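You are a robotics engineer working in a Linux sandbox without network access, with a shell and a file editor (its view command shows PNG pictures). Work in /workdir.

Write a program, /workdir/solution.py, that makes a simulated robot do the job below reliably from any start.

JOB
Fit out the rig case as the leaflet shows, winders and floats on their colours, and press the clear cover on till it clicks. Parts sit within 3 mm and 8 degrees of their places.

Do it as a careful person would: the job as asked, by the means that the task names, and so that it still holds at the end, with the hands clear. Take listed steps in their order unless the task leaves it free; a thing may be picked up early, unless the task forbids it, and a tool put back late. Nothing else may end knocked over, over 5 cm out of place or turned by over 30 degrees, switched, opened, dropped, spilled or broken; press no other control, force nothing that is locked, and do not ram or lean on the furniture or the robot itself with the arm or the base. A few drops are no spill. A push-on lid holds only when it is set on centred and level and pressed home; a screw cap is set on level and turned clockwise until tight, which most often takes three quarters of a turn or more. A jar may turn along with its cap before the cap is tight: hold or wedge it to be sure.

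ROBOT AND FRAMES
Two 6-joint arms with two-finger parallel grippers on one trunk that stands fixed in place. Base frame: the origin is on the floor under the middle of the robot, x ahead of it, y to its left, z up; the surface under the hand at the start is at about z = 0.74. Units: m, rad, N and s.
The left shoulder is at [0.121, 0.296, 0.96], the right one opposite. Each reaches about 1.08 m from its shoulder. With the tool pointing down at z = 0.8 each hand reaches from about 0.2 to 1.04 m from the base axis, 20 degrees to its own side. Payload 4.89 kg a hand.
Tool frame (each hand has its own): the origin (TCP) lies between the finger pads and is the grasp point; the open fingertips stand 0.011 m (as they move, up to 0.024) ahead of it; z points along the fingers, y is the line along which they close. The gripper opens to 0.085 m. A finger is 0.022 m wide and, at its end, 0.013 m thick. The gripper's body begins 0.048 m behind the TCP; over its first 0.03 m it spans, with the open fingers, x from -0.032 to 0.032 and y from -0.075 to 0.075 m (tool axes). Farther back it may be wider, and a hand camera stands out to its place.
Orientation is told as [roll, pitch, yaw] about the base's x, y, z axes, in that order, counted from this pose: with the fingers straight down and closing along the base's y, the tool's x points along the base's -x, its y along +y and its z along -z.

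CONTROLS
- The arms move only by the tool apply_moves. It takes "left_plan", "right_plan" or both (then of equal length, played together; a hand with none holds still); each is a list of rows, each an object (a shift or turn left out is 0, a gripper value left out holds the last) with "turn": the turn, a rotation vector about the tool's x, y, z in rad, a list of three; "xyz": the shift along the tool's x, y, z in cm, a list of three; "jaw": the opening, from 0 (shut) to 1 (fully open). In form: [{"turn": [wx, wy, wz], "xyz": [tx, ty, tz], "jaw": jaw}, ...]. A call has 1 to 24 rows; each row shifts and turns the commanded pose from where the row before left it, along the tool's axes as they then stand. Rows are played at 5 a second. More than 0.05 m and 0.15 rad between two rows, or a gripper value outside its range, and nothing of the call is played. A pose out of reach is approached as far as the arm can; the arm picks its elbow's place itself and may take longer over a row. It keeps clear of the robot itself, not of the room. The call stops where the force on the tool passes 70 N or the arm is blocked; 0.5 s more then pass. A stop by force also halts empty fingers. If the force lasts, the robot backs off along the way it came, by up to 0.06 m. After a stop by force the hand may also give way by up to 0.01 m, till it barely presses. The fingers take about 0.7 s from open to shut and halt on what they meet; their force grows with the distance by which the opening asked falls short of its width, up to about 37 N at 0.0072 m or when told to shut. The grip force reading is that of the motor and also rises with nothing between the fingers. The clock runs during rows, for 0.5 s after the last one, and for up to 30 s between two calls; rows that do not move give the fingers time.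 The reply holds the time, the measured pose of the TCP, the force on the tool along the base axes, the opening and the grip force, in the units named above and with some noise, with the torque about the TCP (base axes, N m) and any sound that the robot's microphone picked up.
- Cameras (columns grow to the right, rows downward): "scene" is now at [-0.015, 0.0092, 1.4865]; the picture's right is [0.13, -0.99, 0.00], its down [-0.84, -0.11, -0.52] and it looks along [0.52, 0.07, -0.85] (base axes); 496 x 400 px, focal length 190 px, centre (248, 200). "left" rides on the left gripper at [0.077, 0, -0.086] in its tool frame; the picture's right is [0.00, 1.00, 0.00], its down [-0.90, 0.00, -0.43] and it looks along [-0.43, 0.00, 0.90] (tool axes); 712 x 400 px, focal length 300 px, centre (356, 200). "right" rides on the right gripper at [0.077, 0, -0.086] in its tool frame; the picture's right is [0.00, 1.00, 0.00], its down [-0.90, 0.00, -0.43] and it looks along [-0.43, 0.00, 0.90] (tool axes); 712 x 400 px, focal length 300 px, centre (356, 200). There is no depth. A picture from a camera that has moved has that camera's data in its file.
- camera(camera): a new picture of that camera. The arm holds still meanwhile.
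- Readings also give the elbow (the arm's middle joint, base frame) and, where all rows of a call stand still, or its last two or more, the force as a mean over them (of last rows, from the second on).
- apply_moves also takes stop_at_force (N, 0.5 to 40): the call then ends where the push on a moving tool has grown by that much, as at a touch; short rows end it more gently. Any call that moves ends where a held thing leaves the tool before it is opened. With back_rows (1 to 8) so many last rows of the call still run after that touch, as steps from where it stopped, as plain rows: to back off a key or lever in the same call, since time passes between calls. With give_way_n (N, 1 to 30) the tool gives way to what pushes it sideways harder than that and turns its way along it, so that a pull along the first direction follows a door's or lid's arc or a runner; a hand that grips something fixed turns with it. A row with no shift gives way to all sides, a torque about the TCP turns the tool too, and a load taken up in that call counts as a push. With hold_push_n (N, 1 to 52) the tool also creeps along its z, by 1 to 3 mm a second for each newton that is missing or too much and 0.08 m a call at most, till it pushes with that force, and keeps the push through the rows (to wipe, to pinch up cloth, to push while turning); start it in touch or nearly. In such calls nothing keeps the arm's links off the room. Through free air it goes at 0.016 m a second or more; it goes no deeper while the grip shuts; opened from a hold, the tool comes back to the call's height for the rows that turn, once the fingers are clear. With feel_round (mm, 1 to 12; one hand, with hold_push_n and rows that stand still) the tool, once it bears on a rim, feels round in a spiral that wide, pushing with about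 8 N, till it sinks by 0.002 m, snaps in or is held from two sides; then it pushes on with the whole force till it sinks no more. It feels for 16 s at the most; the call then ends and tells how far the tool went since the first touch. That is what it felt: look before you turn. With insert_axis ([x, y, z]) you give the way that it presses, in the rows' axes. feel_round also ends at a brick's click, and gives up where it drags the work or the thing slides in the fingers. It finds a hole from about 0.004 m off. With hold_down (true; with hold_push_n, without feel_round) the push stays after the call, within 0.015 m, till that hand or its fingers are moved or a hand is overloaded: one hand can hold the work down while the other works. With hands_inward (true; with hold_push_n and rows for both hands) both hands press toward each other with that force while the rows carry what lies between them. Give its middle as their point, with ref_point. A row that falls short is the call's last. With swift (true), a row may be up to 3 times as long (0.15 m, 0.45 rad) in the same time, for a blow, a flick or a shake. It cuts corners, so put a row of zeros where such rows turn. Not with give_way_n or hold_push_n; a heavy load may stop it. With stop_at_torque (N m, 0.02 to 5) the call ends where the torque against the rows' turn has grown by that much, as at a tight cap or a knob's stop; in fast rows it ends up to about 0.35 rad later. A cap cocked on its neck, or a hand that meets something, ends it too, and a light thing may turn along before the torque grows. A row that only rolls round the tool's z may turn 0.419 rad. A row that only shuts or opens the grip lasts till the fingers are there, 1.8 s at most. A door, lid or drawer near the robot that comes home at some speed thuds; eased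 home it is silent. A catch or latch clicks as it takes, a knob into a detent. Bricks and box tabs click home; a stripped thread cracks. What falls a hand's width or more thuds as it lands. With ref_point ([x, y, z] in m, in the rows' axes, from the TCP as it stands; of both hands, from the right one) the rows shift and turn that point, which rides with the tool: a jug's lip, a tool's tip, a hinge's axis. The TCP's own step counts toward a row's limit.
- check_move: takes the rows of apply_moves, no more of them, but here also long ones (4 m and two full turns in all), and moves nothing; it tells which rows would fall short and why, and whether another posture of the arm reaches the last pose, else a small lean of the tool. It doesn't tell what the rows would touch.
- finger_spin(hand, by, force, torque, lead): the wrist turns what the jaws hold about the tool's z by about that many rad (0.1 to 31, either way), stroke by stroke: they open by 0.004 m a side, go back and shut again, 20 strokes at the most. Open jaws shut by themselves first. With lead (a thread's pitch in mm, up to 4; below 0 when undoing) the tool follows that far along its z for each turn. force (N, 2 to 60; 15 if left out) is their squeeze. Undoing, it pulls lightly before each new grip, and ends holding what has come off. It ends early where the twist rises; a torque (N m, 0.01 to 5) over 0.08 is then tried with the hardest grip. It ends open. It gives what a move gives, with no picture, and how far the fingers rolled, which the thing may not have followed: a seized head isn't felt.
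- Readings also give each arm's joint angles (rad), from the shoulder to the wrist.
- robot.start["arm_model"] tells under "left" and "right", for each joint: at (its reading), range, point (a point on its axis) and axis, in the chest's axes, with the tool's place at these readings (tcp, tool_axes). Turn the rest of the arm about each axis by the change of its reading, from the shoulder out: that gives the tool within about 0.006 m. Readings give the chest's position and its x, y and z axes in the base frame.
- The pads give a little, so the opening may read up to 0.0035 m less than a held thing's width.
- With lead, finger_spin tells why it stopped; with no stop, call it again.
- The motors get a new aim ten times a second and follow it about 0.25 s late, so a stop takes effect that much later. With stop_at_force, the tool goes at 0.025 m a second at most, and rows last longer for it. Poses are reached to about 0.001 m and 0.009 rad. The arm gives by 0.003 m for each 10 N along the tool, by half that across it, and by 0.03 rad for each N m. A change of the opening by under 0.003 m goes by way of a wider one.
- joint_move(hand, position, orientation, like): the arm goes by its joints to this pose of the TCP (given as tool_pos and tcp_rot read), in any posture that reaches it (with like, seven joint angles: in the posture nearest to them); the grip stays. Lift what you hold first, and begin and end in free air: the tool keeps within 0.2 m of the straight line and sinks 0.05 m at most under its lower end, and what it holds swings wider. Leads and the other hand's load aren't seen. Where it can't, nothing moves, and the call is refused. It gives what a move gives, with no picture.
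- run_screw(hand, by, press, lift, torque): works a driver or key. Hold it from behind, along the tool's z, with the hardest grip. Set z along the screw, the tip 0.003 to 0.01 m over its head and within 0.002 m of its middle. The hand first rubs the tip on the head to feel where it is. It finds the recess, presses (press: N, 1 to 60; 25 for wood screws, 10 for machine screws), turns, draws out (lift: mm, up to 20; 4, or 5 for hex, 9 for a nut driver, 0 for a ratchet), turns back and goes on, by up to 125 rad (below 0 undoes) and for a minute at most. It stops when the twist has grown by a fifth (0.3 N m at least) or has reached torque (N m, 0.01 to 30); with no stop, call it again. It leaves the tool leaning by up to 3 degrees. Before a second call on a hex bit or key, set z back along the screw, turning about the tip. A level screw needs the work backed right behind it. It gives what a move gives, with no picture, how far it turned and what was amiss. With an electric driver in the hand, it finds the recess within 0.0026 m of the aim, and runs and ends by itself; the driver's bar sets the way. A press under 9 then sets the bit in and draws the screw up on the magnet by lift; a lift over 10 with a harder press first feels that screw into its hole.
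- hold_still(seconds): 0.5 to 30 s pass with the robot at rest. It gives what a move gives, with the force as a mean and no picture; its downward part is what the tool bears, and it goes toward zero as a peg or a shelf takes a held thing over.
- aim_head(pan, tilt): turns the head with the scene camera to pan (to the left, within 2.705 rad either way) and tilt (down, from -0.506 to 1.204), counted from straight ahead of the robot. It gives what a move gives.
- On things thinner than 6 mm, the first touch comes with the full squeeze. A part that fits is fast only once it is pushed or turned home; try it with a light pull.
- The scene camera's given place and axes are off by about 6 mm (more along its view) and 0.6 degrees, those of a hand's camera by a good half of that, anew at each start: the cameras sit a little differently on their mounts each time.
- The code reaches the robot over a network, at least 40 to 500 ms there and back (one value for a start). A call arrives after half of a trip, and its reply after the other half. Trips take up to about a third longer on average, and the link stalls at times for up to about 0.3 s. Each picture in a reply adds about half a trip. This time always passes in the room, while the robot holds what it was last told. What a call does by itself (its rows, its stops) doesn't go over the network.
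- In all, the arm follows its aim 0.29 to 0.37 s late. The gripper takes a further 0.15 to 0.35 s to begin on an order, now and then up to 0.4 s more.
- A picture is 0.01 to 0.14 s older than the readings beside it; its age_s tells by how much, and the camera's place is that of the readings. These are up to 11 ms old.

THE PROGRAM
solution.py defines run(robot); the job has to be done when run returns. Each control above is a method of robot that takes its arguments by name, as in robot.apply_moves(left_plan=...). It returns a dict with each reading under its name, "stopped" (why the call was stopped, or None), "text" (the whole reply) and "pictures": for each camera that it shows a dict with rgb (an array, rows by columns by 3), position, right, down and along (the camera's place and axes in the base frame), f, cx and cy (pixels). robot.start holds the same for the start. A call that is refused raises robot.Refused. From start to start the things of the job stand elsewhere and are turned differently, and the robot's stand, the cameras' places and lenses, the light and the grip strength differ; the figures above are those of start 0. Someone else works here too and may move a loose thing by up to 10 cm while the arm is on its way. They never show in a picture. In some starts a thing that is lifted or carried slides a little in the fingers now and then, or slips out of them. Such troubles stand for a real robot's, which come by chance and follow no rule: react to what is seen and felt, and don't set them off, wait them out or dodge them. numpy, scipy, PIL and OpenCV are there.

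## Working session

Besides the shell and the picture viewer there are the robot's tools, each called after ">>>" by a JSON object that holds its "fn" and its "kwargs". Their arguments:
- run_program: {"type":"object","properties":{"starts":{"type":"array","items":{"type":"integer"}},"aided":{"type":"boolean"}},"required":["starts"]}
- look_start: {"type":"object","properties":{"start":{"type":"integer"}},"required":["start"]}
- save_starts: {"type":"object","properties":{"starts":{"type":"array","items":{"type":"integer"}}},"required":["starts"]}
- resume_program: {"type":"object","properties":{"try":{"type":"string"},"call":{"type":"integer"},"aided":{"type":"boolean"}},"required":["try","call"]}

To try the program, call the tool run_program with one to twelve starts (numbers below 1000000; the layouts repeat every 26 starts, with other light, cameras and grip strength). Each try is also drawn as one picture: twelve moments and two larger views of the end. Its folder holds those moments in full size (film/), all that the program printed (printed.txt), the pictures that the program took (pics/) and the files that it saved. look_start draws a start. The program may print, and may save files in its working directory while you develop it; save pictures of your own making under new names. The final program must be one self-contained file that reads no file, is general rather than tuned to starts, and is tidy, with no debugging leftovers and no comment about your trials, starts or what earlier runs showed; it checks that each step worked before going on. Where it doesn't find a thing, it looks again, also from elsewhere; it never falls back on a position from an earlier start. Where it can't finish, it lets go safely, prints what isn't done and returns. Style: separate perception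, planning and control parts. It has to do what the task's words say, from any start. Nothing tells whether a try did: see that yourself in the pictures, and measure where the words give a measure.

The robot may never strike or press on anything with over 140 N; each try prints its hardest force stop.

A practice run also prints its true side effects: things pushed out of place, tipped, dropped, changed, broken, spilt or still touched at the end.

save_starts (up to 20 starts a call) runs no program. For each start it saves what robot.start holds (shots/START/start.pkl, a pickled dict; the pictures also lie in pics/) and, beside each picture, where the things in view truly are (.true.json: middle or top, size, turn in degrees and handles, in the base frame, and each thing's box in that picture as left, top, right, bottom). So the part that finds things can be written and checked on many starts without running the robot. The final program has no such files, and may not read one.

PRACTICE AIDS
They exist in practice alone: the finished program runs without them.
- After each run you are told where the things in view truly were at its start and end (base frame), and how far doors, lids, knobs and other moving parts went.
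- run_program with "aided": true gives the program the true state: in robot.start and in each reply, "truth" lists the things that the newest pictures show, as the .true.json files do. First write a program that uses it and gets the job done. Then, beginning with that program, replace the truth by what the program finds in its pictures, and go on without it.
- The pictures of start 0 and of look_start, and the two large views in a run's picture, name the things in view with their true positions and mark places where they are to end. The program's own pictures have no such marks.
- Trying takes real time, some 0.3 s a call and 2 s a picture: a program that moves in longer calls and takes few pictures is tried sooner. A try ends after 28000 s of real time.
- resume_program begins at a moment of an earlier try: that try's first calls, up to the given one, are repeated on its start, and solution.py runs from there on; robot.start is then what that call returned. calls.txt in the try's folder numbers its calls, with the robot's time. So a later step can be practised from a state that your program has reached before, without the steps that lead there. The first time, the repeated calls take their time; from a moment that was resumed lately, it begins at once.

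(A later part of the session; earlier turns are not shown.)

```bash
cd /workdir; cat src/c1*.py src/c2*.py src/c3*.py
```

```text
# ---------------------------------------------------------------- perception: cameras

TABLE_GREENNESS = 0.04


def above(value, limit, width):
    return np.clip((value - limit) / width + 0.5, 0, 1)


def below(value, limit, width):
    return 1 - above(value, limit, width)


def greenness(red, blue):
    return -0.77 * red - 0.64 * blue


def warmth(red, blue):
    return 0.64 * red - 0.77 * blue


def grey(red, blue):
    return below(np.abs(warmth(red, blue) - 0.03), 0.22, 0.1) * below(np.abs(greenness(red, blue)), 0.13, 0.06)


def neutral(red, blue):
    return grey(red, blue) * below(greenness(red, blue), 0.018, 0.022)


PAINTS = {
    "red": lambda r, b, v: above(r, 0.6, 0.3) * above(b + 0.42 * r, 0, 0.15),
    "orange": lambda r, b, v: above(r, 0.47, 0.14) * below(b + 0.42 * r, 0, 0.15),
    "yellow": lambda r, b, v: below(b, -0.8, 0.25) * below(np.abs(r - 0.13), 0.3, 0.12),
    "green": lambda r, b, v: below(r, -0.4, 0.3) * below(b - 0.5 * r, 0, 0.15),
    "blue": lambda r, b, v: above(b, 0.3, 0.2) * below(r, -0.05, 0.1),
    "line": lambda r, b, v: below(r, -0.4, 0.3) * above(b - 0.5 * r, 0, 0.15) * below(b, 0.2, 0.2),
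    "wood": lambda r, b, v: below(np.abs(r - 0.27), 0.15, 0.06) * below(np.abs(b + 0.47), 0.25, 0.08),
    "table": lambda r, b, v: grey(r, b) * above(greenness(r, b), 0.015, 0.015) * below(v, 1.45, 0.2),
    "white": lambda r, b, v: np.maximum(grey(r, b) * above(v, 1.35, 0.3),
                                        grey(r, b) * above(warmth(r, b) - 2 * greenness(r, b), 0.025, 0.05) * above(v, 0.9, 0.3)),
    "pale": lambda r, b, v: neutral(r, b) * above(v, 0.65, 0.3),
    "lead": lambda r, b, v: (below(np.log(v) + 8 * greenness(r, b) + 0.6 * warmth(r, b), -0.24, 0.64)
                             * below(np.hypot(r, b), 0.4, 0.2)),
    "black": lambda r, b, v: below(np.hypot(r, b), 0.5, 0.3) * below(v, 0.62, 0.25),
}


class Camera:
    """A hand camera: its place on the tool and its white balance, both refined on the case."""

    def __init__(self, picture, tool):
        axes = np.array([picture["right"], picture["down"], picture["along"]]).T
        self.given = tool.inverse() @ Pose(picture["position"], turn(turn_vector(axes)))
        self.mount = self.given
        self.gains = np.ones(3, np.float32)


class View:
    """One picture of a hand camera, with the pose and opening of the hand that took it."""

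    def __init__(self, picture, camera, tool, opening):
        self.raw = np.asarray(picture["rgb"])
        self.focal = picture["f"]
        self.middle = np.array([picture["cx"], picture["cy"]]) - 0.5
        self.camera, self.tool, self.opening = camera, tool, opening
        self.maps = {}

    @property
    def pose(self):
        return self.tool @ self.camera.mount

    def rgb(self):
        return self.raw.astype(np.float32) * self.camera.gains

    def brightness(self):
        return np.log(self.raw.max(2).astype(np.float32) + 10)

    def tones(self):
        """Red and blue against green (as logarithms), and brightness against the work surface."""
        smooth = cv2.GaussianBlur(self.rgb, (0, 0), 0.7) + 4
        red, blue = (cv2.GaussianBlur(np.log(smooth[..., k] / smooth[..., 1]), (0, 0), 0.6) for k in (0, 2))
        value = smooth.max(2)
        table = (PAINTS["table"](red, blue, 1) * self.clear > 0.3)
        surface = table | (PAINTS["wood"](red, blue, 1) * self.clear > 0.5)
        level = np.median(value[surface] if surface.mean() > 0.03 else value[self.clear > 0])
        if table.mean() > 0.08:
            tint = np.clip(np.median(greenness(red, blue)[table]) - TABLE_GREENNESS, -0.015, 0.02)
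            red, blue = red + 0.77 * tint, blue + 0.64 * tint
        return red, blue, value / level

    def glints(self):
        """How strongly (0 to 1) a small bright spot shines at or next to each pixel."""
        spots = np.minimum(*(cv2.morphologyEx(self.brightness, cv2.MORPH_TOPHAT, np.ones(line))
                             for line in ((1, 9), (9, 1))))
        return np.clip(cv2.GaussianBlur(cv2.dilate(spots, np.ones((5, 5))), (0, 0), 1) / 0.5, 0, 1)

    def paint(self, *names):
        """How well (0 to 1) each pixel matches one of these paints."""
        if names not in self.maps:
            self.maps[names] = np.minimum(sum(PAINTS[name](*self.tones) for name in names), 1)
        return self.maps[names]

    def clear(self):
        """1 where the picture isn't taken up by the hand's own fingers."""
        fingers = [self.tool.outward(box_corners(*box)) for box in finger_boxes(self.opening)]
        return 1 - self.covered(fingers, 4)

    def covered(self, bodies, margin):
        """1 in and round the outlines of convex bodies, each given by its corner points."""
        mask = np.zeros(self.raw.shape[:2], np.float32)
        for corners in bodies:
            outline = cv2.convexHull(np.round(self.project(corners)).astype(np.int32))
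            cv2.fillConvexPoly(mask, outline, 1)
        return cv2.dilate(mask, np.ones((2 * margin + 1,) * 2, np.uint8))

    def project(self, points):
        local = self.pose.inward(points)
        return self.focal * local[..., :2] / np.maximum(local[..., 2:], 0.01) + self.middle

    def sample(self, image, pixels):
        """The image's values at the pixels; 0 outside of it."""
        form = pixels.shape[:-1] + image.shape[2:]
        if pixels.size == 0:
            return np.zeros(form, np.float32)
        grid = pixels.astype(np.float32).reshape(-1, *pixels.shape[-2:])
        return cv2.remap(image, grid, None, cv2.INTER_LINEAR).reshape(form)

    def at(self, image, points):
        return self.sample(image, self.project(points))

    def slopes(self, points, normals):
        """How far each point's pixel moves along its normal for a shift of the point."""
        pose = self.pose
        local = pose.inward(points)
        along = -(normals * local[:, :2]).sum(1) / local[:, 2]
        return (np.column_stack([normals, along]) * self.focal / local[:, 2:]) @ pose.R.T


def floor_grid(low, high, height, step):
    """Points of a level grid, indexed by y and x."""
    x, y = np.meshgrid(np.arange(low[0], high[0], step), np.arange(low[1], high[1], step))
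    return np.stack([x, y, np.full_like(x, height)], -1)


def best_offsets(strength, offsets, reach, merit=1.0):
    """Place, index and height of each row's best peak, preferring those near the middle."""
    peaks = np.zeros(strength.shape, bool)
    peaks[:, 1:-1] = (strength[:, 1:-1] >= strength[:, :-2]) & (strength[:, 1:-1] > strength[:, 2:])
    nearness = np.exp(-0.5 * (offsets / (0.8 * reach)) ** 2)
    best = (peaks * np.sqrt(np.maximum(strength, 0)) * merit * nearness).argmax(1)
    index = np.arange(len(best)), best.clip(1, len(offsets) - 2)
    before, peak, after = (strength[index[0], index[1] + k] for k in (-1, 0, 1))
    between = np.clip((before - after) / np.minimum(2 * (before - 2 * peak + after), -1e-6), -1, 1)
    return offsets[best] + between * (offsets[1] - offsets[0]), index, peak * peaks[index]


def robust_step(jacobian, misses, scale, stiffness, strain):
    """Gauss-Newton step on the misses, with springs of this stiffness against the strain."""
    step = np.zeros(jacobian.shape[1])
    for _ in range(4):
        weighted = jacobian.T / (1 + ((misses - jacobian @ step) / scale) ** 2)
        step = np.linalg.solve(weighted @ jacobian + np.diag(stiffness),
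                               weighted @ misses - stiffness * strain)
    return step


# ---------------------------------------------------------------- perception: the case

CASE_POINTS, CASE_OUTWARD = case_edges()


def spot_case(views, low, high):
    """The level pose within these bounds at which the case's walls best match bright ridges."""
    step, half = 2 * MM, 75
    grid = floor_grid(np.subtract(low, half * step), np.add(high, half * step), TABLE + 21 * MM, step)
    ridges = 0
    for view in views:
        flat = view.at(view.brightness, grid)
        seen = cv2.erode(view.at(view.clear, grid), np.ones((7, 7), np.uint8))
        contrast = cv2.GaussianBlur(flat, (0, 0), 0.6) - cv2.GaussianBlur(flat, (0, 0), 2.0)
        ridges = ridges + seen * np.tanh(contrast / 0.08)
    best = (-np.inf, None)
    for yaw in np.radians(np.arange(0, 360, 2)):
        crests = (CASE_POINTS - 1.5 * MM * CASE_OUTWARD) @ yawed(yaw).T
        columns, rows = np.round(crests[:, :2] / step).astype(int).T + half
        template = np.zeros((2 * half + 1,) * 2, np.float32)
        np.add.at(template, (rows, columns), 1)
        _, score, _, (column, row) = cv2.minMaxLoc(cv2.matchTemplate(ridges, template, cv2.TM_CCORR))
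        if score > best[0]:
            best = score, level_pose(*grid[row + half, column + half, :2], TABLE, yaw)
    return best[1]


def match_case(view, case, clear, reach):
    """The case's edge points in sight: those met in the picture, where, and along which normals."""
    points, outward = case.outward(CASE_POINTS), CASE_OUTWARD @ case.R.T
    pixels = view.project(points)
    along = view.project(points + 1e-4 * np.cross(UP, outward)) - pixels
    normals = unit(along[:, ::-1] * [-1, 1])
    offsets = np.arange(-reach - 0.5, reach + 0.51, 0.25)
    profile = view.sample(view.brightness, pixels[:, None] + offsets[:, None] * normals[:, None])
    misses, _, drop = best_offsets(profile[:, :-4] - profile[:, 4:], offsets[2:-2], reach)
    sighted = view.sample(clear, pixels) > 0.99
    met = sighted & (drop > 0.05)
    return CASE_POINTS[met], (pixels + misses[:, None] * normals)[met], normals[met], sighted.sum()


def fit_case(views, guesses, bodies=(), calibrate=False):
    """The case's pose from a guess for each view, and the share of its edges that are met.

    With calibrate, the camera's mount is fitted along with it."""
    camera, case = views[0].camera, guesses[0]
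    clears = [view.clear * (1 - view.covered(bodies, 2)) for view in views]
    stiffness = np.r_[1, 1, 1e12, 1e12, 1e12, 1, np.full(6, 1e4 if calibrate else 1e12)]
    for reach, scale in ((5, 4), (4, 2), (3, 1), (3, 0.6), (2, 0.4), (2, 0.4)):
        rows, misses, sighted = [], [], 0
        for view, guess, clear in zip(views, guesses, clears):
            own, pixels, normals, count = match_case(view, guess, clear, reach)
            points = case.outward(own)
            slopes = view.slopes(points, normals)
            rows.append(np.hstack([slopes, np.cross(points - case.p, slopes), -slopes @ view.tool.R,
                                   -np.cross(points - view.pose.p, slopes) @ view.tool.R]))
            misses.append(((pixels - view.project(points)) * normals).sum(1))
            sighted += count
        misses = np.concatenate(misses)
        strain = np.r_[np.zeros(6), camera.mount.p - camera.given.p,
                       turn_vector(camera.mount.R @ camera.given.R.T)] * calibrate
        step = robust_step(np.vstack(rows), misses, scale, stiffness, strain)
        case = level_pose(*(case.p + step[:3])[:2], TABLE, case.yaw + step[5])
        guesses = [case] * len(views)
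        if calibrate:
            camera.mount = camera.mount.nudged(step[6:])
    return case, np.sum(np.abs(misses) < 0.8) / max(sighted, 150)


def white_balance(views, case):
    """Gains that make the bare floor of the empty case grey."""
    floor = case.outward(floor_grid((-0.1, -0.018), (0.1, 0.005), CASE_FLOOR * MM, 3 * MM).reshape(-1, 3))
    colours = [view.at(view.raw.astype(np.float32), floor)[view.at(view.clear, floor) > 0.99] for view in views]
    colour = np.median(np.vstack(colours), 0)
    return (colour.mean() / colour).astype(np.float32)


def read_colours(views, case):
    """The colours of the case's pockets and of its posts, in their order."""
    def best_order(colours, marks):
        shown = np.array([[np.mean([view.at(view.paint(colour), case.outward(mark * MM)) for view in views])
                           for colour in colours] for mark in marks])
        order = max(itertools.permutations(range(len(colours))), key=lambda order: shown[range(len(order)), order].sum())
        return [colours[k] for k in order]

    pocket_floor = floor_grid((-6, -15), (7, 16), CASE_FLOOR, 3).reshape(-1, 3)
    return (best_order(WINDER_COLOURS, [pocket_floor + [x, y, 0] for x, y in POCKETS]),
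            best_order(FLOAT_COLOURS, [6 * circle(16) + post[:3] for post in POSTS]))


# ---------------------------------------------------------------- perception: the other things

def outline(view, shape, pose, spacing):
    """For each piece the points along its visible outline, with their normals in the picture."""
    loops = []
    for own, paints in shape.pieces:
        points = pose.outward(own)
        pixels = view.project(points)
        order = cv2.convexHull(pixels.astype(np.float32), returnPoints=False)[:, 0]
        loop = np.r_[order, order[0]]
        sides = np.diff(pixels[loop], axis=0)
        marks = np.r_[0, np.cumsum(np.linalg.norm(sides, axis=1))]
        at = np.linspace(0, marks[-1], int(np.clip(marks[-1] / spacing, 8, 250)), endpoint=False) + 0.01
        side = (np.searchsorted(marks, at) - 1).clip(0, len(order) - 1)
        samples = np.stack([np.interp(at, marks, points[loop, k]) for k in range(3)], 1)
        distance = np.linalg.norm(points.mean(0) - view.pose.p)
        loops.append((distance, samples, side, pixels[order], unit(sides[:, ::-1] * [1, -1]), paints))
    for distance, samples, side, _, normals, paints in loops:
        shown = np.ones(len(samples), bool)
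        if shape.kind == "winder":
            shown &= np.abs(pose.inward(samples)[:, 2]) > 3.5 * MM
        for other, _, _, corners, facing, _ in loops:
            if other < distance:
                shown &= (view.project(samples) @ facing.T - (corners * facing).sum(1)).max(1) > 1
        yield samples[shown], normals[side[shown]], paints


def match_outline(view, clear, shape, pose, reach, floor):
    """Where the picture has the thing's outline: points, slopes, misses and how sure each is."""
    scale = view.focal / max(np.linalg.norm(pose.p - view.pose.p), 0.05)
    reach = max(2.0, reach * scale)
    offsets = np.arange(-np.ceil(reach) - 2, np.ceil(reach) + 2.01, 0.5)
    for points, normals, paints in outline(view, shape, pose, 2):
        pixels = view.project(points)
        sighted = (view.sample(clear, pixels) > 0.99) & (points[:, 2] > floor)
        if sighted.sum() < 2:
            continue
        points, normals = points[sighted], normals[sighted]
        lines = pixels[sighted, None] + offsets[:, None] * normals[:, None]
        colour, paint = view.sample(view.rgb, lines), view.sample(view.paint(*paints), lines)
        colour = cv2.blur(colour, (1, 3))
        inner, outer = colour[:, 3:-5], colour[:, 5:-3]
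        contrast = np.linalg.norm(outer - inner, axis=2) / ((outer + inner).max(2) / 2 + 15)
        merit = (0.1 + 0.9 * paint[:, :-8]) * (1 - 0.7 * paint[:, 8:]) * view.sample(clear, lines)[:, 4:-4]
        misses, index, strength = best_offsets(contrast, offsets[4:-4], reach, merit)
        yield points, view.slopes(points, normals), misses, merit[index] * np.minimum(strength / 0.09, 1)


# How firmly a fit is tied to its guess: along, then about, the three axes.
LOOSE = np.array([1e3, 1e3, 1e3, 3.0, 3.0, 3.0])
RESTING = np.array([1e3, 1e3, 1e12, 1e9, 1e9, 3.0])
LEVEL = np.array([1e3, 1e3, 1e3, 1e9, 1e9, 3.0])
FAR, NEAR = (7, 5, 3, 2, 1.2), (2.5, 1.5, 1.2, 1.2)


def fit_shape(sights, shape, guess, stiffness, reaches, axes=np.eye(3), floor=0.0):
    """How well (0 to 1) the thing's outline meets the views near the guess, and at which pose.

    Sights are views with their masks. Reaches (mm) tell how far edges are sought in each round."""
    pose, score = guess, 0.0
    for reach in reaches:
        matches = [match for view, clear in sights
                   for match in match_outline(view, clear, shape, pose, reach * MM, floor)]
        if not matches:
            return 0.0, guess
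        points, slopes, misses, sure = (np.concatenate(column) for column in zip(*matches))
        rows = np.hstack([slopes @ axes, np.cross(points - pose.p, slopes) @ axes])
        strain = np.r_[(pose.p - guess.p) @ axes, turn_vector(pose.R @ guess.R.T) @ axes]
        weight = np.sqrt(sure)
        step = robust_step(rows * weight[:, None], misses * weight, 0.4 * reach, stiffness, strain)
        pose = pose.nudged(np.r_[axes @ step[:3], axes @ step[3:]])
        score = np.sum(sure / (1 + (misses - rows @ step) ** 4)) / max(len(sure), 30)
    return score, pose


def slide_shape(sights, shape, guess, span, step=2 * MM):
    """Slide the guess level to where its outline best parts its paint from the rest."""
    shifts = floor_grid([-span] * 2, [span + step / 2] * 2, 0, step).reshape(-1, 3)
    gain, count = np.zeros(len(shifts)), np.zeros(len(shifts))
    for view, clear in sights:
        points, normals, paints = next(outline(view, shape, guess, 6))
        moved = view.project(guess.p + shifts) - view.project(guess.p)
        pixels = view.project(points) + moved[:, None]
        band = normals * max(1.5, 1.8 * MM * view.focal / np.linalg.norm(guess.p - view.pose.p))
        paint, sighted = view.paint(*paints), view.sample(clear, pixels)
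        inner = 0.5 * (view.sample(paint, pixels - band) + view.sample(paint, pixels - 2 * band))
        gain += (sighted * (inner - 0.8 * view.sample(paint, pixels + band))).sum(1) / max(len(points), 1)
        count += sighted.sum(1) / max(len(points), 1)
        if shape.kind == "sinker" and span > 0:
            eye = view.project(guess.outward([0, 0, shape.size[2] / 2 - 2.5 * MM]))
            gain += 0.3 * view.sample(view.glints, eye + moved)
    scores = gain / np.maximum(count, 0.7 * len(sights))
    return scores.max(), guess.shifted(shifts[scores.argmax()])


def eye_glint(sights, shape, pose):
    """How clearly (0 to 1) a sinker's metal eye shines where this pose has it."""
    eye = pose.outward([[0, 0, shape.size[2] / 2 - 2.5 * MM]])
    return float(np.mean([view.at(view.glints * clear, eye) for view, clear in sights]))


def rate(sights, shape, fit):
    """A fit's score with the paint inside the outline, and a sinker's eye, counted in."""
    score, pose = fit
    score = 0.6 * score + 0.4 * slide_shape(sights, shape, pose, 0)[0]
    if shape.kind == "sinker":
        score = 0.75 * score + 0.25 * eye_glint(sights, shape, pose)
    return score * (1 if len(sights) > 1 else 0.8), pose


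def ranked(fits):
    return sorted(fits, key=lambda fit: -fit[0])


def best_of(fits):
    return max(fits, key=lambda fit: fit[0], default=(0.0, None))


def presence(views, paints, grid):
    """Share of the views in which each point of the grid shows these paints."""
    seen = sum(view.at(view.clear, grid) for view in views)
    painted = sum(view.at(view.paint(*paints) * view.clear, grid) for view in views)
    return painted / np.maximum(seen, min(len(views), 1.5))


def patches(views, paints, low, high, height, radius, count):
    """Middles of the likeliest patches of these paints and of about this radius."""
    step = 2 * MM
    grid = floor_grid(np.subtract(low, 0.04), np.add(high, 0.04), height, step)
    share = presence(views, paints, grid) ** 2
    size = radius / step
    stand_out = cv2.GaussianBlur(share, (0, 0), 0.6 * size) - cv2.GaussianBlur(share, (0, 0), 2 * size)
    peaks = stand_out == cv2.dilate(stand_out, np.ones((2 * int(size) + 3,) * 2, np.uint8))
    peaks &= (stand_out > 0.06) & (grid[..., :2] > low).all(2) & (grid[..., :2] < high).all(2)
    return grid[peaks][np.argsort(-stand_out[peaks])[:count]]


def spot_oblongs(views, paints, low, high, height, size, border, step):
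    """Level poses, well apart, at which an oblong of these paints stands out from its border."""
    half = int(np.hypot(*size) / 2 / step + border / step) + 1
    grid = floor_grid(np.subtract(low, half * step), np.add(high, half * step), height, step)
    share = presence(views, paints, grid)
    cells = floor_grid([-half] * 2, [half + 1] * 2, 0, 1) * step
    yaws, scores = np.radians(np.arange(-90, 90, 2)), []
    for yaw in yaws:
        beyond = (np.abs(cells @ yawed(yaw))[..., :2] - np.divide(size, 2)).max(2)
        inside, round_it = beyond < step / 2, (beyond > step) & (beyond < step + border)
        template = (inside / inside.sum() - round_it / round_it.sum()).astype(np.float32)
        scores.append(cv2.matchTemplate(share, template, cv2.TM_CCORR))
    best, turned = np.max(scores, 0), np.argmax(scores, 0)
    poses = []
    while best.max() > 0.25 and len(poses) < 3:
        row, column = np.unravel_index(best.argmax(), best.shape)
        poses.append(level_pose(*grid[row + half, column + half], yaws[turned[row, column]]))
        cv2.circle(best, (int(column), int(row)), int(0.6 * size[0] / step), 0, -1)
    return poses
```

```bash
cd /workdir; cat src/c4*.py src/d_*.py src/e1*.py
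```

```text
# ---------------------------------------------------------------- perception: the scene

WORK_AREA = np.array([[0.14, -0.6], [0.95, 0.6]])
FOUND = {"winder": 0.55, "tub": 0.45, "float": 0.33, "sinker": 0.3, "divider": 0.4, "cover": 0.35}


def around(point, radius):
    return np.subtract(point[:2], radius), np.add(point[:2], radius)


def lying(count, span, tilt=np.pi / 2):
    return [yawed(yaw) @ turn([0, tilt, 0]) for yaw in np.arange(count) * span / count]


def find_board(views):
    """The board that has the long divider in its holder."""
    sights = [(view, view.clear) for view in views]
    fits = []
    for rough in spot_oblongs(views, ("wood",), *WORK_AREA, BOARD_TOP, BOARD.size[:2], 0.03, 0.005):
        _, pose = fit_shape(sights, BOARD, Pose([*rough.p[:2], TABLE], rough.R), RESTING, (12,) + FAR)
        for board in (pose, pose @ Pose(R=yawed(np.pi))):
            held = [slide_shape(sights, SHAPES[name], board @ Pose(place), 0.01)[0]
                    for name, place in HOLDERS.items()]
            fits.append((np.mean(held), board))
    score, board = best_of(fits)
    return board if score > 0.2 else None


def find_leaflet(views, board):
    """The middle of the foot of the leaflet that leans behind the board, x running along it."""
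    step = 4 * MM
    cells = floor_grid((-0.3, 0.14), (0.65, 0.55), 0, step)
    grid = board.outward(cells)
    white = sum(view.at(view.paint("white") * view.clear, grid) for view in views)
    table = sum(view.at(view.paint("table") * view.clear, grid) for view in views)
    paper = cv2.morphologyEx((white > table + 0.3).astype(np.float32), cv2.MORPH_CLOSE, np.ones((5, 5)))
    bare = (table > white + 0.3).astype(np.float32)
    half = int(LEAFLET_WIDTH / 2 / step) + 12
    own = floor_grid([-half] * 2, [half + 1] * 2, 0, 1) * step
    fits = []
    for yaw in np.radians(np.arange(-20, 21, 1)):
        x, y, _ = np.moveaxis(own @ yawed(yaw), -1, 0)
        sheet = (np.abs(x) < LEAFLET_WIDTH / 2) & (y > 0) & (y < 0.03)
        border = (np.abs(x) < LEAFLET_WIDTH / 2 + 0.03) & (np.abs(y) < 0.03) & ~sheet
        template = (sheet / sheet.sum() - border / border.sum()).astype(np.float32)
        scores = cv2.filter2D(paper - bare, -1, template, borderType=cv2.BORDER_CONSTANT)
        _, score, _, (column, row) = cv2.minMaxLoc(scores)
        fits.append((score, board @ Pose(cells[row, column], yawed(yaw))))
    score, leaflet = best_of(fits)
    return leaflet if score > 0.5 else None


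class Scene:
    """What is known of the table: the case, the board, the leaflet and the loose things."""

    def __init__(self):
        self.case = self.board = self.leaflet = None
        self.poses, self.seats, self.seated = {}, {}, []

    def move_case(self, case):
        """Give the case a new pose, and with it the things that sit in it."""
        self.case = case
        self.poses.update({name: case @ self.seats[name] for name in self.seated})

    def bodies(self, without=()):
        """The convex pieces of the known things."""
        return [pose.outward(points) for name, pose in self.poses.items() if name not in without
                for points, _ in SHAPES[name].pieces]

    def sights(self, views, point, without=()):
        """The nearest views that show this point, each with a mask of what doesn't hide it."""
        showing = [view for view in views if view.at(view.clear, point + 0.015 * circle(8)).mean() > 0.3]
        bodies = [body for body in self.bodies(without) if np.linalg.norm(body.mean(0) - point) < 0.15]
        sights = []
        for view in sorted(showing, key=lambda view: np.linalg.norm(view.pose.p - point))[:4]:
            eye = view.pose.p
            nearer = [body for body in bodies
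                      if np.linalg.norm(body - eye, axis=1).min() < np.linalg.norm(point - eye)]
            sights.append((view, view.clear * (1 - view.covered(nearer, 1))))
        return sights

    def off_board(self, points):
        """How far points lie outside of the board's edge, seen from above."""
        return (np.abs(self.board.inward(points))[..., :2] - BOARD.size[:2] / 2).max(-1)

    def supports(self, point):
        """Heights of the surfaces that a thing near this point may rest on."""
        beyond = self.off_board(point)
        return [TABLE] * bool(beyond > -0.015) + [BOARD_TOP] * bool(beyond < 0.015)

    def plausible(self, shape, pose):
        """Whether a thing at this pose neither sinks into the table or board nor floats over them."""
        points = pose.outward(shape.points)
        beyond = self.off_board(points)
        if (points[:, 2] < np.where(beyond < -3 * MM, BOARD_TOP, TABLE) - 4 * MM).any():
            return False
        if self.off_board(pose.p) < 2 * MM or self.in_case(pose.p, 0.005):
            return True
        return points[:, 2].min() < TABLE + 5 * MM

    def taken(self, point, without=()):
        """Whether this point lies within a known thing or the leaflet."""
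        if self.leaflet is not None:
            x, y, _ = self.leaflet.inward(point)
            if abs(x) < LEAFLET_WIDTH / 2 + 0.01 and y > 0:
                return True
        return any((np.abs(pose.inward(point)) < SHAPES[name].size / 2 + MM).all()
                   for name, pose in self.poses.items() if name not in without)

    def on_table(self, views, point):
        """Whether the point is in the case or has table or board round it."""
        ring = np.array([*point[:2], TABLE]) + 0.035 * circle(24)
        return self.in_case(point) or presence(views, ("table", "wood"), ring).mean() > 0.25

    def in_case(self, point, margin=0.0):
        return bool((np.abs(self.case.inward(point)[:2]) < np.array(RIM[:2]) * MM + margin).all())

    def fit_round(self, name, sights, point):
        """The best fit of a round part near this point: standing, lying or leaning."""
        shape = SHAPES[name]
        attitudes = [np.eye(3)] + (lying(9, np.pi) if shape.kind == "winder" else lying(12, 2 * np.pi))
        guesses = [Pose([*point[:2], height + shape.depth(axes)], axes)
                   for axes in attitudes for height in self.supports(point)]
        slid = [slide_shape(sights, shape, guess, 0.016) for guess in guesses]
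        if best_of(slid)[0] < 0.15:
            return 0.0, None

        def best_fit(starts, stiffness, reaches):
            fits = [fit_shape(sights, shape, pose, stiffness, reaches) for pose in starts]
            return best_of(rate(sights, shape, fit) for fit in fits if self.plausible(shape, fit[1]))

        starts = [pose for _, pose in ranked(slid) if self.plausible(shape, pose)][:4] + [slid[0][1]]
        resting = best_fit(starts, RESTING, FAR[2:] + (1.2,))
        if resting[0] < 0.7 and shape.kind in ("winder", "tub"):
            starts += [slide_shape(sights, shape, Pose(point, axes), 0.016)[1]
                       for axes in lying(8, 2 * np.pi, np.pi / 4)]
        free = best_fit(starts, LOOSE, FAR)
        doubt = {"winder": 0.0, "tub": 0.02}.get(shape.kind, 0.08)
        return free if free[0] > resting[0] + doubt else resting

    def search_round(self, views, name, low, high, without):
        """Fits of a round part within the bounds."""
        shape = SHAPES[name]
        radius = {"winder": 0.016, "tub": 0.018, "float": 0.011, "sinker": 0.008}[shape.kind]
        height = TABLE + {"tub": 0.038, "float": 0.034}.get(shape.kind, 0.022)
        points = [point for point in patches(views, shape.pieces[0][1][:1], low, high, height, radius, 40)
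                  if not self.in_case(point, 0.005) and not self.taken(point, without) and self.on_table(views, point)]
        sighted = [(self.sights(views, point, without), point) for point in points[:9 if radius < 0.015 else 3]]
        return [self.fit_round(name, sights, point) for sights, point in sighted if sights]

    def search_upright(self, views, name, low, high):
        """Fits of a divider or the cover within the bounds."""
        shape = SHAPES[name]
        corners, paints = shape.pieces[0]
        fits = []
        for height in ([TABLE] if shape.kind == "cover" else [BOARD_TOP]):
            top = height + shape.size[2]
            for rough in spot_oblongs(views, paints[:1], low, high, top, np.ptp(corners, axis=0)[:2], 0.012, 0.002):
                guess = rough.shifted(-shape.size[2] / 2 * UP)
                fits.append(self.refit(name, views, guess))
        return fits

    def search(self, views, names, low, high):
        """Fits (score, pose, name) of these things within the bounds."""
        return [(score, pose, name) for name in names for score, pose in
                (self.search_round(views, name, low, high, names) if SHAPES[name].round
                 else self.search_upright(views, name, low, high)) if pose is not None]

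    def refit(self, name, views, guess, floor=0.0):
        """The fit of a thing near its guessed pose."""
        shape = SHAPES[name]
        sights = self.sights(views, guess.outward(shape.pieces[0][0].mean(0)), [name])
        stiffness = LOOSE if shape.kind in ("winder", "tub") else RESTING if shape.round else LEVEL
        fit = fit_shape(sights, shape, guess, stiffness, FAR[1:], floor=floor)
        return rate(sights, shape, fit) if shape.round and sights else fit

    def refresh(self, views, point, without):
        """Refine the poses of the loose things near a point."""
        for name, guess in self.poses.items():
            if name != without and name not in self.seated and np.linalg.norm(guess.p - point) < 0.1:
                score, pose = self.refit(name, views, guess)
                if score > 0.6:
                    self.poses[name] = pose

    def assign(self, names, fits):
        """Give each of these things its best fit that no better one claims; the rest are unknown."""
        for name in names:
            self.poses.pop(name, None)
        for score, pose, name in ranked(fits):
            if name not in self.poses and score > FOUND[SHAPES[name].kind] and not self.taken(pose.p):
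                self.poses[name] = pose


# ---------------------------------------------------------------- planning: the arm

STAND_EDGE = np.array([0.14, 0.78])


def gap_to(points, start, end):
    """Least distance of each row of points from a segment, or from that row's own segment."""
    start, along = np.atleast_2d(start)[:, None], np.atleast_2d(end - start)[:, None]
    share = (((points - start) * along).sum(2) / (along ** 2).sum(2)).clip(0, 1)
    return np.linalg.norm(points - start - share[..., None] * along, axis=2).min(1)


class Kinematics:
    """Forward and inverse kinematics of one arm, in the posture it starts in."""

    def __init__(self, model, chest):
        ranges = np.array(model["range"])
        self.live = np.flatnonzero(ranges[:, 1] > ranges[:, 0])
        self.low, self.high = ranges[self.live].T
        self.home = np.array(model["at"])[self.live]
        self.points = chest.outward(np.array(model["point"])[self.live])
        self.axes = unit(np.array(model["axis"])[self.live] @ chest.R.T)
        self.tcp = chest.outward(model["tcp"])
        self.tool_axes = chest.R @ np.array(model["tool_axes"]).T
        self.foot = self.points[0]

    def forward(self, q):
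        """Tool places and axes, joint points and joint axes for rows of joint angles."""
        R = np.broadcast_to(np.eye(3), (len(q), 3, 3))
        t = np.zeros((len(q), 3))
        points, axes = [], []
        for j in range(6):
            points.append(R @ self.points[j] + t)
            axes.append(R @ self.axes[j])
            R = R @ turn(np.outer(q[:, j] - self.home[j], self.axes[j]))
            t = points[-1] - R @ self.points[j]
        return R @ self.tcp + t, R @ self.tool_axes, np.stack(points, 1), np.stack(axes, 1)

    def inverse(self, poses):
        """Joint angles for the poses, and how far (rad) each stays inside the arm's limits."""
        places = np.array([pose.p for pose in poses])
        frames = np.array([pose.R for pose in poses])
        bearing = lambda p: np.arctan2(p[..., 1] - self.foot[1], p[..., 0] - self.foot[0])
        q = np.tile(self.home, (len(poses), 1))
        q[:, 0] += self.axes[0, 2] * wrap(bearing(places) - bearing(self.tcp))
        _, R, _, axes = self.forward(q)
        rest = turn_vector(frames @ R.transpose(0, 2, 1))
        q[:, 5] += (rest * axes[:, 5]).sum(1)
        for _ in range(20):
            p, R, points, axes = self.forward(q)
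            error = np.hstack([places - p, 0.3 * turn_vector(frames @ R.transpose(0, 2, 1))])
            miss = np.linalg.norm(error, axis=1)
            if miss.max() < 1e-4:
                break
            J = np.concatenate([np.cross(axes, p[:, None] - points), 0.3 * axes], 2)
            step = np.linalg.solve(J @ J.transpose(0, 2, 1) + 1e-4 * np.eye(6),
                                   J @ error[..., None])[..., 0]
            q += step / np.maximum(1, np.abs(step).max(1, keepdims=True) / 0.5)
        q[:, 5] = wrap(q[:, 5])
        room = np.minimum(q - self.low, self.high - q).min(1)
        room = np.minimum.reduce([room, (q[:, 2] - 0.45) / 2, q[:, 4] - 0.3, np.pi - 0.3 - q[:, 4],
                                  8 * (self.body_gap(points, p, R[..., 1]) + 0.008)])
        return q, np.where(miss < 1e-3, room, -1.0)

    def body_gap(self, joints, tcp, closing):
        """How far wrist and hand keep from the upper arm, the shoulders and the stand under them."""
        wrist = np.stack([joints[:, 4], (joints[:, 4] + joints[:, 5]) / 2, joints[:, 5]], 1)
        hand = np.stack([tcp + share * (joints[:, 5] - tcp) for share in (0.2, 0.45, 0.7)], 1)
        fingers = np.stack([tcp + 0.035 * closing, tcp - 0.035 * closing], 1)
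        both, across = np.concatenate([wrist, hand], 1), self.foot * [1, -1, 1]
        off_stand = lambda points: np.linalg.norm(np.maximum(points[..., ::2] - STAND_EDGE, 0), axis=2).min(1)
        return np.minimum.reduce([
            gap_to(wrist, joints[:, 1], joints[:, 2] + joints[:, 1] - joints[:, 0]) - 0.146,
            gap_to(both, across, across * [0.7, 0.68, 1]) - 0.182,
            gap_to(hand, self.foot - 0.16 * UP, self.foot) - 0.17,
            off_stand(fingers) - 0.035, off_stand(both) - 0.045])

    def path(self, start, q_start, goal):
        """Poses along a straight line to the goal, turning the way the wrist can."""
        q_goal = self.inverse([goal])[0][0]
        tilts = [swing(-UP, pose.axis) for pose in (start, goal)]
        yaws = [Pose(R=turn(-tilt) @ pose.R @ TOOL_DOWN.T).yaw
                for tilt, pose in zip(tilts, (start, goal))]
        change = q_goal - q_start
        by_joints = change[0] * self.axes[0, 2] + change[5] * self.axes[5, 2]
        spin = by_joints + wrap(yaws[1] - yaws[0] - by_joints)
        angle = np.hypot(spin, np.linalg.norm(tilts[1] - tilts[0]))
        count = int(max(1, np.ceil(np.linalg.norm(goal.p - start.p) / 0.045), np.ceil(angle / 0.125)))
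        return [Pose(start.p + s * (goal.p - start.p),
                     turn(tilts[0] + s * (tilts[1] - tilts[0])) @ yawed(yaws[0] + s * spin) @ TOOL_DOWN)
                for s in np.arange(1, count + 1) / count]


# ---------------------------------------------------------------- planning: free room

HAND_BODY = np.array([((-32, -45, -100), (32, 45, -48)), ((-52, -17, -116), (-30, 17, -79)),
                      ((30, -16, -116), (97, 16, -82)), ((-36, -36, -200), (36, 36, -100))]) * MM
WRIST_RADIUS = 0.07


def box_surface(low, high, spacing):
    lines = [np.linspace(a, b, int(np.ceil((b - a) / spacing)) + 1) for a, b in zip(low, high)]
    points = np.stack(np.meshgrid(*lines), -1).reshape(-1, 3)
    return points[(np.isclose(points, low) | np.isclose(points, high)).any(1)]


@functools.cache
def hand_surface(opening_mm):
    """Points (tool frame) all over the hand at this opening."""
    fingers = finger_boxes(opening_mm * MM)
    return np.vstack([box_surface(*box, (3 if box[1, 2] > -0.02 else 6) * MM) for box in fingers]
                     + [box_surface(*box, 9 * MM) for box in HAND_BODY])


def hand_corners(opening):
    return np.vstack([box_corners(*box) for box in (*finger_boxes(opening), *HAND_BODY)])


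def obstacles(scene, without):
    """Convex bodies round all that is known to stand on the table."""
    bodies = [scene.case.outward(CASE_BLOCK), scene.board.outward(BOARD.points)] + scene.bodies(without)
    bodies += [scene.board.outward(block(2 * length, 2 * width, 0, top) + [x * MM, y * MM, 0])
               for x, y, length, width, top in BOARD_FIXTURES]
    if "cover" in scene.poses and "cover" not in without:
        bodies.append(scene.poses["cover"].outward(COVER_BLOCK))
    if scene.leaflet is not None:
        for share in np.arange(0, 1, 0.05):
            left, right = (LEAFLET_WIDTH / 2 + (0.01 if share < limit else 0.8) for limit in (0.9, 0.3))
            corners = box_corners((-left, share * LEAFLET_DEPTH - 0.005, 0),
                                  (right, LEAFLET_DEPTH + 0.1, (share + 0.05) * LEAFLET_HEIGHT))
            bodies.append(scene.leaflet.outward(corners))
    return bodies


class Terrain:
    """How high things stand on the table, in mm on a 1 mm grid, widened by each of the margins."""

    CORNER, CELLS = np.array([-0.1, -0.9]), (1800, 1400)
    MARGINS = (1, 2, 3, 5, 8)

    def __init__(self, bodies):
        heights = np.zeros(self.CELLS, np.uint8)
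        for corners in sorted(bodies, key=lambda corners: corners[:, 2].max()):
            hull = cv2.convexHull(np.round((corners[:, :2] - self.CORNER) / MM).astype(np.int32))
            cv2.fillConvexPoly(heights, hull, int(np.clip((corners[:, 2].max() - TABLE) / MM + 0.5, 0, 255)))
        self.heights = heights
        self.widened = [cv2.dilate(heights, cv2.getStructuringElement(cv2.MORPH_ELLIPSE, (2 * margin + 1,) * 2))
                        for margin in self.MARGINS]
        self.coarse = cv2.dilate(heights, np.ones((2 * int(WRIST_RADIUS / MM),) * 2, np.uint8))

    def level(self, heights, points):
        cells = np.round((points[..., :2] - self.CORNER) / MM).astype(int)
        return TABLE + MM * heights[cells[..., 1].clip(0, self.CELLS[0] - 1), cells[..., 0].clip(0, self.CELLS[1] - 1)]

    def room(self, points):
        """The widest margin (mm) by which the points keep clear, when lowered to their place."""
        points = points[points[:, 2] < self.level(self.widened[-1], points) + 0.8 * MM]
        room = 0
        for margin, heights in zip(self.MARGINS, self.widened):
            if (points[:, 2] < self.level(heights, points) + 0.8 * MM).any():
                break
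            room = margin
        return room

    def clears_wrist(self, joints):
        """For rows of joint points: whether forearm and wrist stay over everything."""
        points = np.concatenate([joints[:, 3:], (joints[:, 2:3] + joints[:, 3:4]) / 2], 1)
        return (points[..., 2] - WRIST_RADIUS > self.level(self.coarse, points)).all(1)
```

```bash
cd /workdir; cat src/e2*.py src/f_*.py
```

```text
# ---------------------------------------------------------------- planning: grips and transfers

PAD = 11 * MM
STEEPEST = np.radians(58)
CHANGE_OF_HANDS = 2.0


class Grip:
    """A way to hold a thing: the tool's pose in the thing's frame, and the width between the pads.

    Made from the middle of the fingertips, the way the fingers point and the line they close on."""

    def __init__(self, tips, along, closing, width, cost=0.0):
        along = unit(along)
        self.tool = Pose(np.subtract(tips, fingertip_lead(width) * along),
                         np.column_stack([np.cross(closing, along), closing, along]))
        self.width, self.cost = width, cost


def slanted_grips(shape):
    """Grips across a round thing that also serve where its axis is level."""
    radius, half = shape.size[0] / 2, shape.size[2] / 2
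    for degrees, cost in ((45, 2.0), (38, 2.5), (52, 2.5), (33, 3.0), (57, 3.0),
                          (90, 3.0), (75, 3.5), (105, 3.5), (120, 4.0)):
        sine, cosine = np.sin(np.radians(degrees)), np.cos(np.radians(degrees))
        for low, extra in ((2 * MM, 0.0), (4.5 * MM, 2.0)):
            across = min(radius - low - PAD * abs(cosine), max(PAD * cosine, 6 * MM))
            height = -2 * MM if shape.kind == "float" else low - half + PAD * sine
            if degrees >= 75:
                height = {"float": 4 * MM, "sinker": -5 * MM}.get(shape.kind, 0.0) - 6 * MM * cosine
            for side in (1, -1):
                yield Grip([across, 0, height], [sine, 0, -cosine], [0, side, 0], 2 * radius, cost + extra)


def top_grips(name):
    """Grips from above on a standing thing; on a round one they may lean a little."""
    shape = SHAPES[name]
    top, width = shape.size[2] / 2, 16 * MM if name == "cover" else shape.size[1]
    heights = {"divider": [top - 18 * MM, top - 12 * MM], "cover": [top - 14 * MM], "tub": [4 * MM, 7 * MM],
               "sinker": [top - 23 * MM, top - 20 * MM], "float": [-3 * MM, 0]}[shape.kind]
    shifts = {"long divider": (0, 20, -20, 40, -40), "short divider": (0, 10, -10)}.get(name, (0,))
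    leans = (0, 0.2, -0.2, 0.4, -0.4) if shape.round else (0, 0.15, -0.15)
    for (rank, height), shift, lean in itertools.product(enumerate(heights), shifts, leans):
        yield Grip([(shift + 8 * lean) * MM, 0, height + 2 * MM * abs(lean)], [np.sin(lean), 0, -np.cos(lean)],
                   [0, 1, 0], width, 1.5 * rank + abs(shift) / 15 + 2 * abs(lean))


@functools.cache
def grips_of(name):
    shape = SHAPES[name]
    grips = list(slanted_grips(shape)) if shape.round else []
    if shape.kind == "winder":
        grips += [Grip([-height * MM, 0, 0], [1, 0, 0], UP, shape.size[2], cost)
                  for height, cost in ((5, 0), (10, 1.5), (14, 3))]
    else:
        grips += top_grips(name)
    return sorted(grips, key=lambda grip: grip.cost)


def likenesses(shape):
    """The turns that leave a thing looking the same."""
    count = 24 if shape.round else 2
    turns = list(yawed(np.arange(count) * 2 * np.pi / count))
    if shape.kind == "winder":
        turns += [axes @ turn([np.pi, 0, 0]) for axes in turns]
    return [Pose(R=axes) for axes in turns]


def plumbed(shape, pose):
    """The same pose of a round thing, with its x pointing as far down as it can."""
    if not shape.round or abs(pose.axis[2]) > 0.995:
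        return pose
    across = unit(np.cross(UP, pose.axis))
    return Pose(pose.p, np.column_stack([np.cross(across, pose.axis), across, pose.axis]))


class Stance:
    """Where the tool stands to take or leave a thing, and how far the fingers open there."""

    def __init__(self, thing, tool, opening, joints, cost):
        self.thing, self.tool, self.opening, self.joints, self.cost = thing, tool, opening, joints, cost


class Transfer:
    """One hand's way of taking a thing and leaving it elsewhere."""

    def __init__(self, hand, grip, take, leave):
        self.hand, self.grip, self.take, self.leave = hand, grip, take, leave
        self.cost = grip.cost + take.cost + leave.cost + 0.1 * abs(take.joints[5] - leave.joints[5])


class Planner:
    """Plans how the hands can move one thing among all the others."""

    TAKE_GAPS, LEAVE_GAPS = (9, 6, 4, 2.5), (4, 2.5, 1.5)

    def __init__(self, arms, scene, name, without=()):
        self.arms, self.scene, self.name, self.shape = arms, scene, name, SHAPES[name]
        self.terrain = Terrain(obstacles(scene, [name, *without]))
        self.refused = []

    def doubt(self, hand, tool):
        """The cost of being like poses that the robot has found out of reach."""
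        alike = [other for name, other in self.refused if name == hand
                 and np.linalg.norm(other.p - tool.p) < 0.02 and angle_between(other.axis, tool.axis) < 0.15]
        return sum(np.inf if angle_between(other.R[:, 0], tool.R[:, 0]) < 0.4 else 2.0 for other in alike)

    def stances(self, hand, grip, poses, gaps):
        """The free and reachable stances for this grip with the thing at any of these poses, best first."""
        arm, terrain, width = self.arms[hand], self.terrain, round(grip.width / MM)
        things = [plumbed(self.shape, pose) @ likeness for pose in poses for likeness in likenesses(self.shape)]
        pairs = [(thing, thing @ grip.tool) for thing in things]
        pairs = [(thing, tool) for thing, tool in pairs if -tool.axis[2] > np.cos(STEEPEST)
                 and abs(tool.R[2, 1]) < 0.8 and terrain.room(tool.outward(hand_surface(width)))]
        if not pairs:
            return []
        joints, room = arm.inverse([tool for _, tool in pairs] + [tool.shifted(0.09 * UP) for _, tool in pairs])
        joints, slack = joints[:len(pairs)], np.minimum(*np.split(room, 2))
        found = []
        for (thing, tool), q, free, clear in zip(pairs, joints, slack, terrain.clears_wrist(arm.forward(joints)[2])):
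            if free < 0.04 or not clear:
                continue
            rooms = [(terrain.room(tool.outward(hand_surface(round(width + 2 * gap)))), gap) for gap in gaps]
            cost, gap = min((4 / margin + 6 / gap if margin else np.inf, gap) for margin, gap in rooms)
            cost += 3 * angle_between(tool.axis, -UP) + 10 * max(0, 0.3 - free) + 0.15 * abs(q[5]) + self.doubt(hand, tool)
            if np.isfinite(cost):
                found.append(Stance(thing, tool, min(grip.width + 2 * gap * MM, FULL_OPENING), q, cost))
        return sorted(found, key=lambda stance: stance.cost)

    def transfer(self, start, goals):
        """The best way to bring the thing from one pose to any of the goals, or None."""
        best, least = None, np.inf
        for grip in grips_of(self.name):
            for rank, hand in enumerate(self.arms):
                if grip.cost + CHANGE_OF_HANDS * rank + 3.5 > least:
                    break
                takes = self.stances(hand, grip, [start], self.TAKE_GAPS)
                leaves = self.stances(hand, grip, goals, self.LEAVE_GAPS) if takes else []
                for take, leave in itertools.product(takes[:8], leaves[:8]):
                    transfer = Transfer(hand, grip, take, leave)
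                    if transfer.cost + CHANGE_OF_HANDS * rank < least:
                        best, least = transfer, transfer.cost + CHANGE_OF_HANDS * rank
        return best

    def free_spots(self, near):
        """Points on the flat of the board or table with room all round, the handiest first."""
        scene = self.scene
        known = [scene.board.outward(BOARD.points), scene.case.outward(CASE_BLOCK)] + scene.bodies()
        if scene.leaflet is not None:
            known.append(scene.leaflet.outward(block(LEAFLET_WIDTH / MM, 0, 0, 0)))
        hull = cv2.convexHull(np.vstack(known)[:, :2].astype(np.float32))
        grid = floor_grid(hull.min((0, 1)), hull.max((0, 1)), 0, 0.01).reshape(-1, 3)
        grid = grid[[cv2.pointPolygonTest(hull, (float(x), float(y)), True) > 0.03 for x, y, _ in grid]]
        grid[:, 2] = self.terrain.level(self.terrain.heights, grid)
        radii = np.arange(3, 60, 3) * MM
        rings = self.terrain.level(self.terrain.heights, grid[:, None, None] + np.multiply.outer(radii, circle(72)))
        steps = rings - grid[:, None, None, 2]
        blocked = (steps > MM).any(2) | ((steps < -MM).any(2) & (radii < self.shape.size[0] / 2 + 8 * MM))
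        room = np.where(blocked.any(1), radii[blocked.argmax(1)], radii[-1])
        cost = np.linalg.norm((grid - near)[:, :2], axis=1) - 8 * room
        usable = (grid[:, 2] < BOARD_TOP + MM) & (room > self.shape.size[0] / 2 + 10 * MM)
        spots = []
        for spot in grid[usable][np.argsort(cost[usable])]:
            if all(np.linalg.norm(spot - other) > 0.05 for other in spots):
                spots.append(spot)
        return spots

    def standing_at(self, spot):
        axes = upright(self.shape)
        yaws = np.arange(8) * np.pi / 8 if self.shape.kind == "winder" else [0.0]
        return [Pose(spot + self.shape.depth(axes) * UP, yawed(yaw) @ axes) for yaw in yaws]

    def lying_at(self, spot):
        """Poses on this spot in which the thing lies so that it can be stood up there."""
        attitudes = [np.eye(3)] if self.shape.kind == "winder" else lying(6, 2 * np.pi)
        poses = [Pose(spot + self.shape.depth(axes) * UP, axes) for axes in attitudes]
        return [pose for pose in poses if self.transfer(pose, self.standing_at(spot))]

    def can_take(self, start):
        return any(self.stances(hand, grip, [start], self.TAKE_GAPS) for grip in grips_of(self.name) for hand in self.arms)

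    def stopover(self, start, seat):
        """A way to stand the thing, or else to lay it, on a free spot on the way to its seat; or None."""
        if not self.can_take(start):
            return None
        spots = [spot for spot in self.free_spots((start.p + seat.p) / 2)[:12]
                 if self.transfer(self.standing_at(spot)[0], [seat])]
        for poses_at in (self.standing_at, self.lying_at):
            ways = filter(None, (self.transfer(start, poses_at(spot)) for spot in spots))
            found = [(way.cost + 0.5 * rank, way) for rank, way in enumerate(itertools.islice(ways, 3))]
            if found:
                return min(found, key=lambda pair: pair[0])[1]
        return None


# ---------------------------------------------------------------- control: one hand

TRAVEL_HEIGHT = TABLE + 0.092
MOST_ROWS = 24


class Setback(Exception):
    """A step didn't work out; the job looks again and goes on from what it finds."""


def rows_through(start, poses):
    """The rows that lead the tool from the start through these poses."""
    steps = [a.inverse() @ b for a, b in zip([start] + poses, poses)]
    return [{"xyz": (100 * step.p).tolist(), "turn": turn_vector(step.R).tolist()} for step in steps]


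def straight(start, shift, step):
    count = max(1, int(np.ceil(np.linalg.norm(shift) / step)))
    return [start.shifted(shift * (k + 1) / count) for k in range(count)]


class Hand:
    """An arm with its gripper and camera. The hands share one dict of the latest readings."""

    def __init__(self, robot, name, readings):
        self.robot, self.name, self.readings = robot, name, readings
        chest = Pose(readings["chest position"], np.array(readings["chest axes"]).T)
        self.arm = Kinematics(readings["arm_model"][name], chest)
        self.camera = Camera(readings["pictures"][name], self.tool)
        self.side = 1 if name == "left" else -1
        self.aim = self.tool
        self.load = np.zeros((0, 3))
        self.parked = False

    def read(self, what):
        return np.array(self.readings[f"{self.name}_{what}"])

    @property
    def tool(self):
        return Pose(self.read("tool_pos"), Rotation.from_euler("xyz", self.read("tcp_rot")).as_matrix() @ TOOL_DOWN)

    @property
    def opening(self):
        return float(self.read("gripper_width"))

    def look(self):
        return View(self.robot.camera(camera=self.name)["pictures"][self.name], self.camera, self.tool, self.opening)

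    def play(self, rows, **options):
        """Play the rows; False if the robot stopped short."""
        self.parked = False
        for first in range(0, len(rows), MOST_ROWS):
            reply = self.robot.apply_moves(**{f"{self.name}_plan": rows[first:first + MOST_ROWS]}, **options)
            self.readings.update(reply)
            if reply["stopped"]:
                return False
        return True

    def follow(self, poses, rest=2):
        """Move through free air. The robot's commanded pose is kept track of in self.aim."""
        arrived = self.play(rows_through(self.aim, poses) + [{}] * rest)
        tool = self.tool
        miss = np.r_[tool.p - poses[-1].p, turn_vector(tool.R @ poses[-1].R.T)]
        close = arrived and np.linalg.norm(miss[:3]) < 2 * MM and np.linalg.norm(miss[3:]) < 0.015
        self.aim = poses[-1].nudged(0.15 * miss) if close else tool
        if not arrived:
            raise Setback(f"the {self.name} hand was stopped on its way")

    def lower(self, goal, force, step):
        """Line up over the goal and go down to it in short steps; False if a touch ended that."""
        over = Pose([*goal.p[:2], self.aim.p[2]], goal.R)
        miss = np.r_[over.p - self.aim.p, turn_vector(over.R @ self.aim.R.T)]
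        if np.linalg.norm(miss[:3]) > 0.4 * MM or np.linalg.norm(miss[3:]) > 0.004:
            count = int(max(np.linalg.norm(miss[:3]) / 0.01, np.linalg.norm(miss[3:]) / 0.05)) + 1
            self.follow([self.aim.nudged(miss * (k + 1) / count) for k in range(count)], rest=1)
        arrived = self.play(rows_through(self.aim, straight(over, goal.p - over.p, step)), stop_at_force=force)
        self.aim = goal if arrived else Pose([*goal.p[:2], self.tool.p[2]], goal.R)
        return arrived

    def set_opening(self, opening):
        self.play([{"jaw": float(np.clip(opening / FULL_OPENING, 0, 1))}, {}])

    def raised(self, pose):
        """The pose, lifted if need be till hand and load pass over everything."""
        lowest = pose.outward(np.vstack([hand_corners(0.02), self.load]))[:, 2].min()
        return pose.shifted(max(0.0, TRAVEL_HEIGHT - lowest) * UP)

    def rise(self):
        shift = self.raised(self.aim).p - self.aim.p
        if shift[2] > 3 * MM:
            self.follow(straight(self.aim, shift, 0.012), rest=1)

    def route(self, waypoints):
        """Poses at travel height from where the hand is over each of the waypoints."""
        poses, joints = [self.raised(self.aim)], self.read("joint angles")[self.arm.live]
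        for waypoint in map(self.raised, waypoints):
            poses += map(self.raised, self.arm.path(poses[-1], joints, waypoint))
            joints = self.arm.inverse([waypoint])[0][0]
        return poses

    def in_reach(self, poses):
        """Whether the robot itself finds these poses within reach, in this order."""
        picked = np.unique(np.linspace(0, len(poses) - 1, MOST_ROWS).round().astype(int))
        rows = rows_through(self.aim, [poses[k] for k in picked])
        try:
            return "every row is in reach" in self.robot.check_move(**{f"{self.name}_plan": rows})["text"]
        except self.robot.Refused:
            return False

    def way_to(self, goal):
        """A checked route to over the goal, straight or else bent away from the robot; or None."""
        if self.arm.inverse([self.raised(goal)])[1][0] < 0.03:
            return None
        middle = (self.tool.p + goal.p) / 2
        detour = Pose([max(middle[0], 0.42), middle[1], max(middle[2], 0.9)], TOOL_DOWN)
        for waypoints in ([goal], [detour, goal]):
            poses = self.route(waypoints)
            if self.in_reach(poses + [goal.shifted([-2 * MM, 0, -3 * MM])]):
                return poses[1:]
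        return None

    def travel(self, goal):
        """Go up and across to over the goal; False, with no move made, if there is no way."""
        self.rise()
        poses = self.way_to(goal)
        if poses is not None:
            self.follow(poses, rest=3)
        return poses is not None

    def park(self):
        if not self.parked:
            self.parked = self.travel(Pose([0.4, 0.38 * self.side, 1.4], TOOL_DOWN))
```

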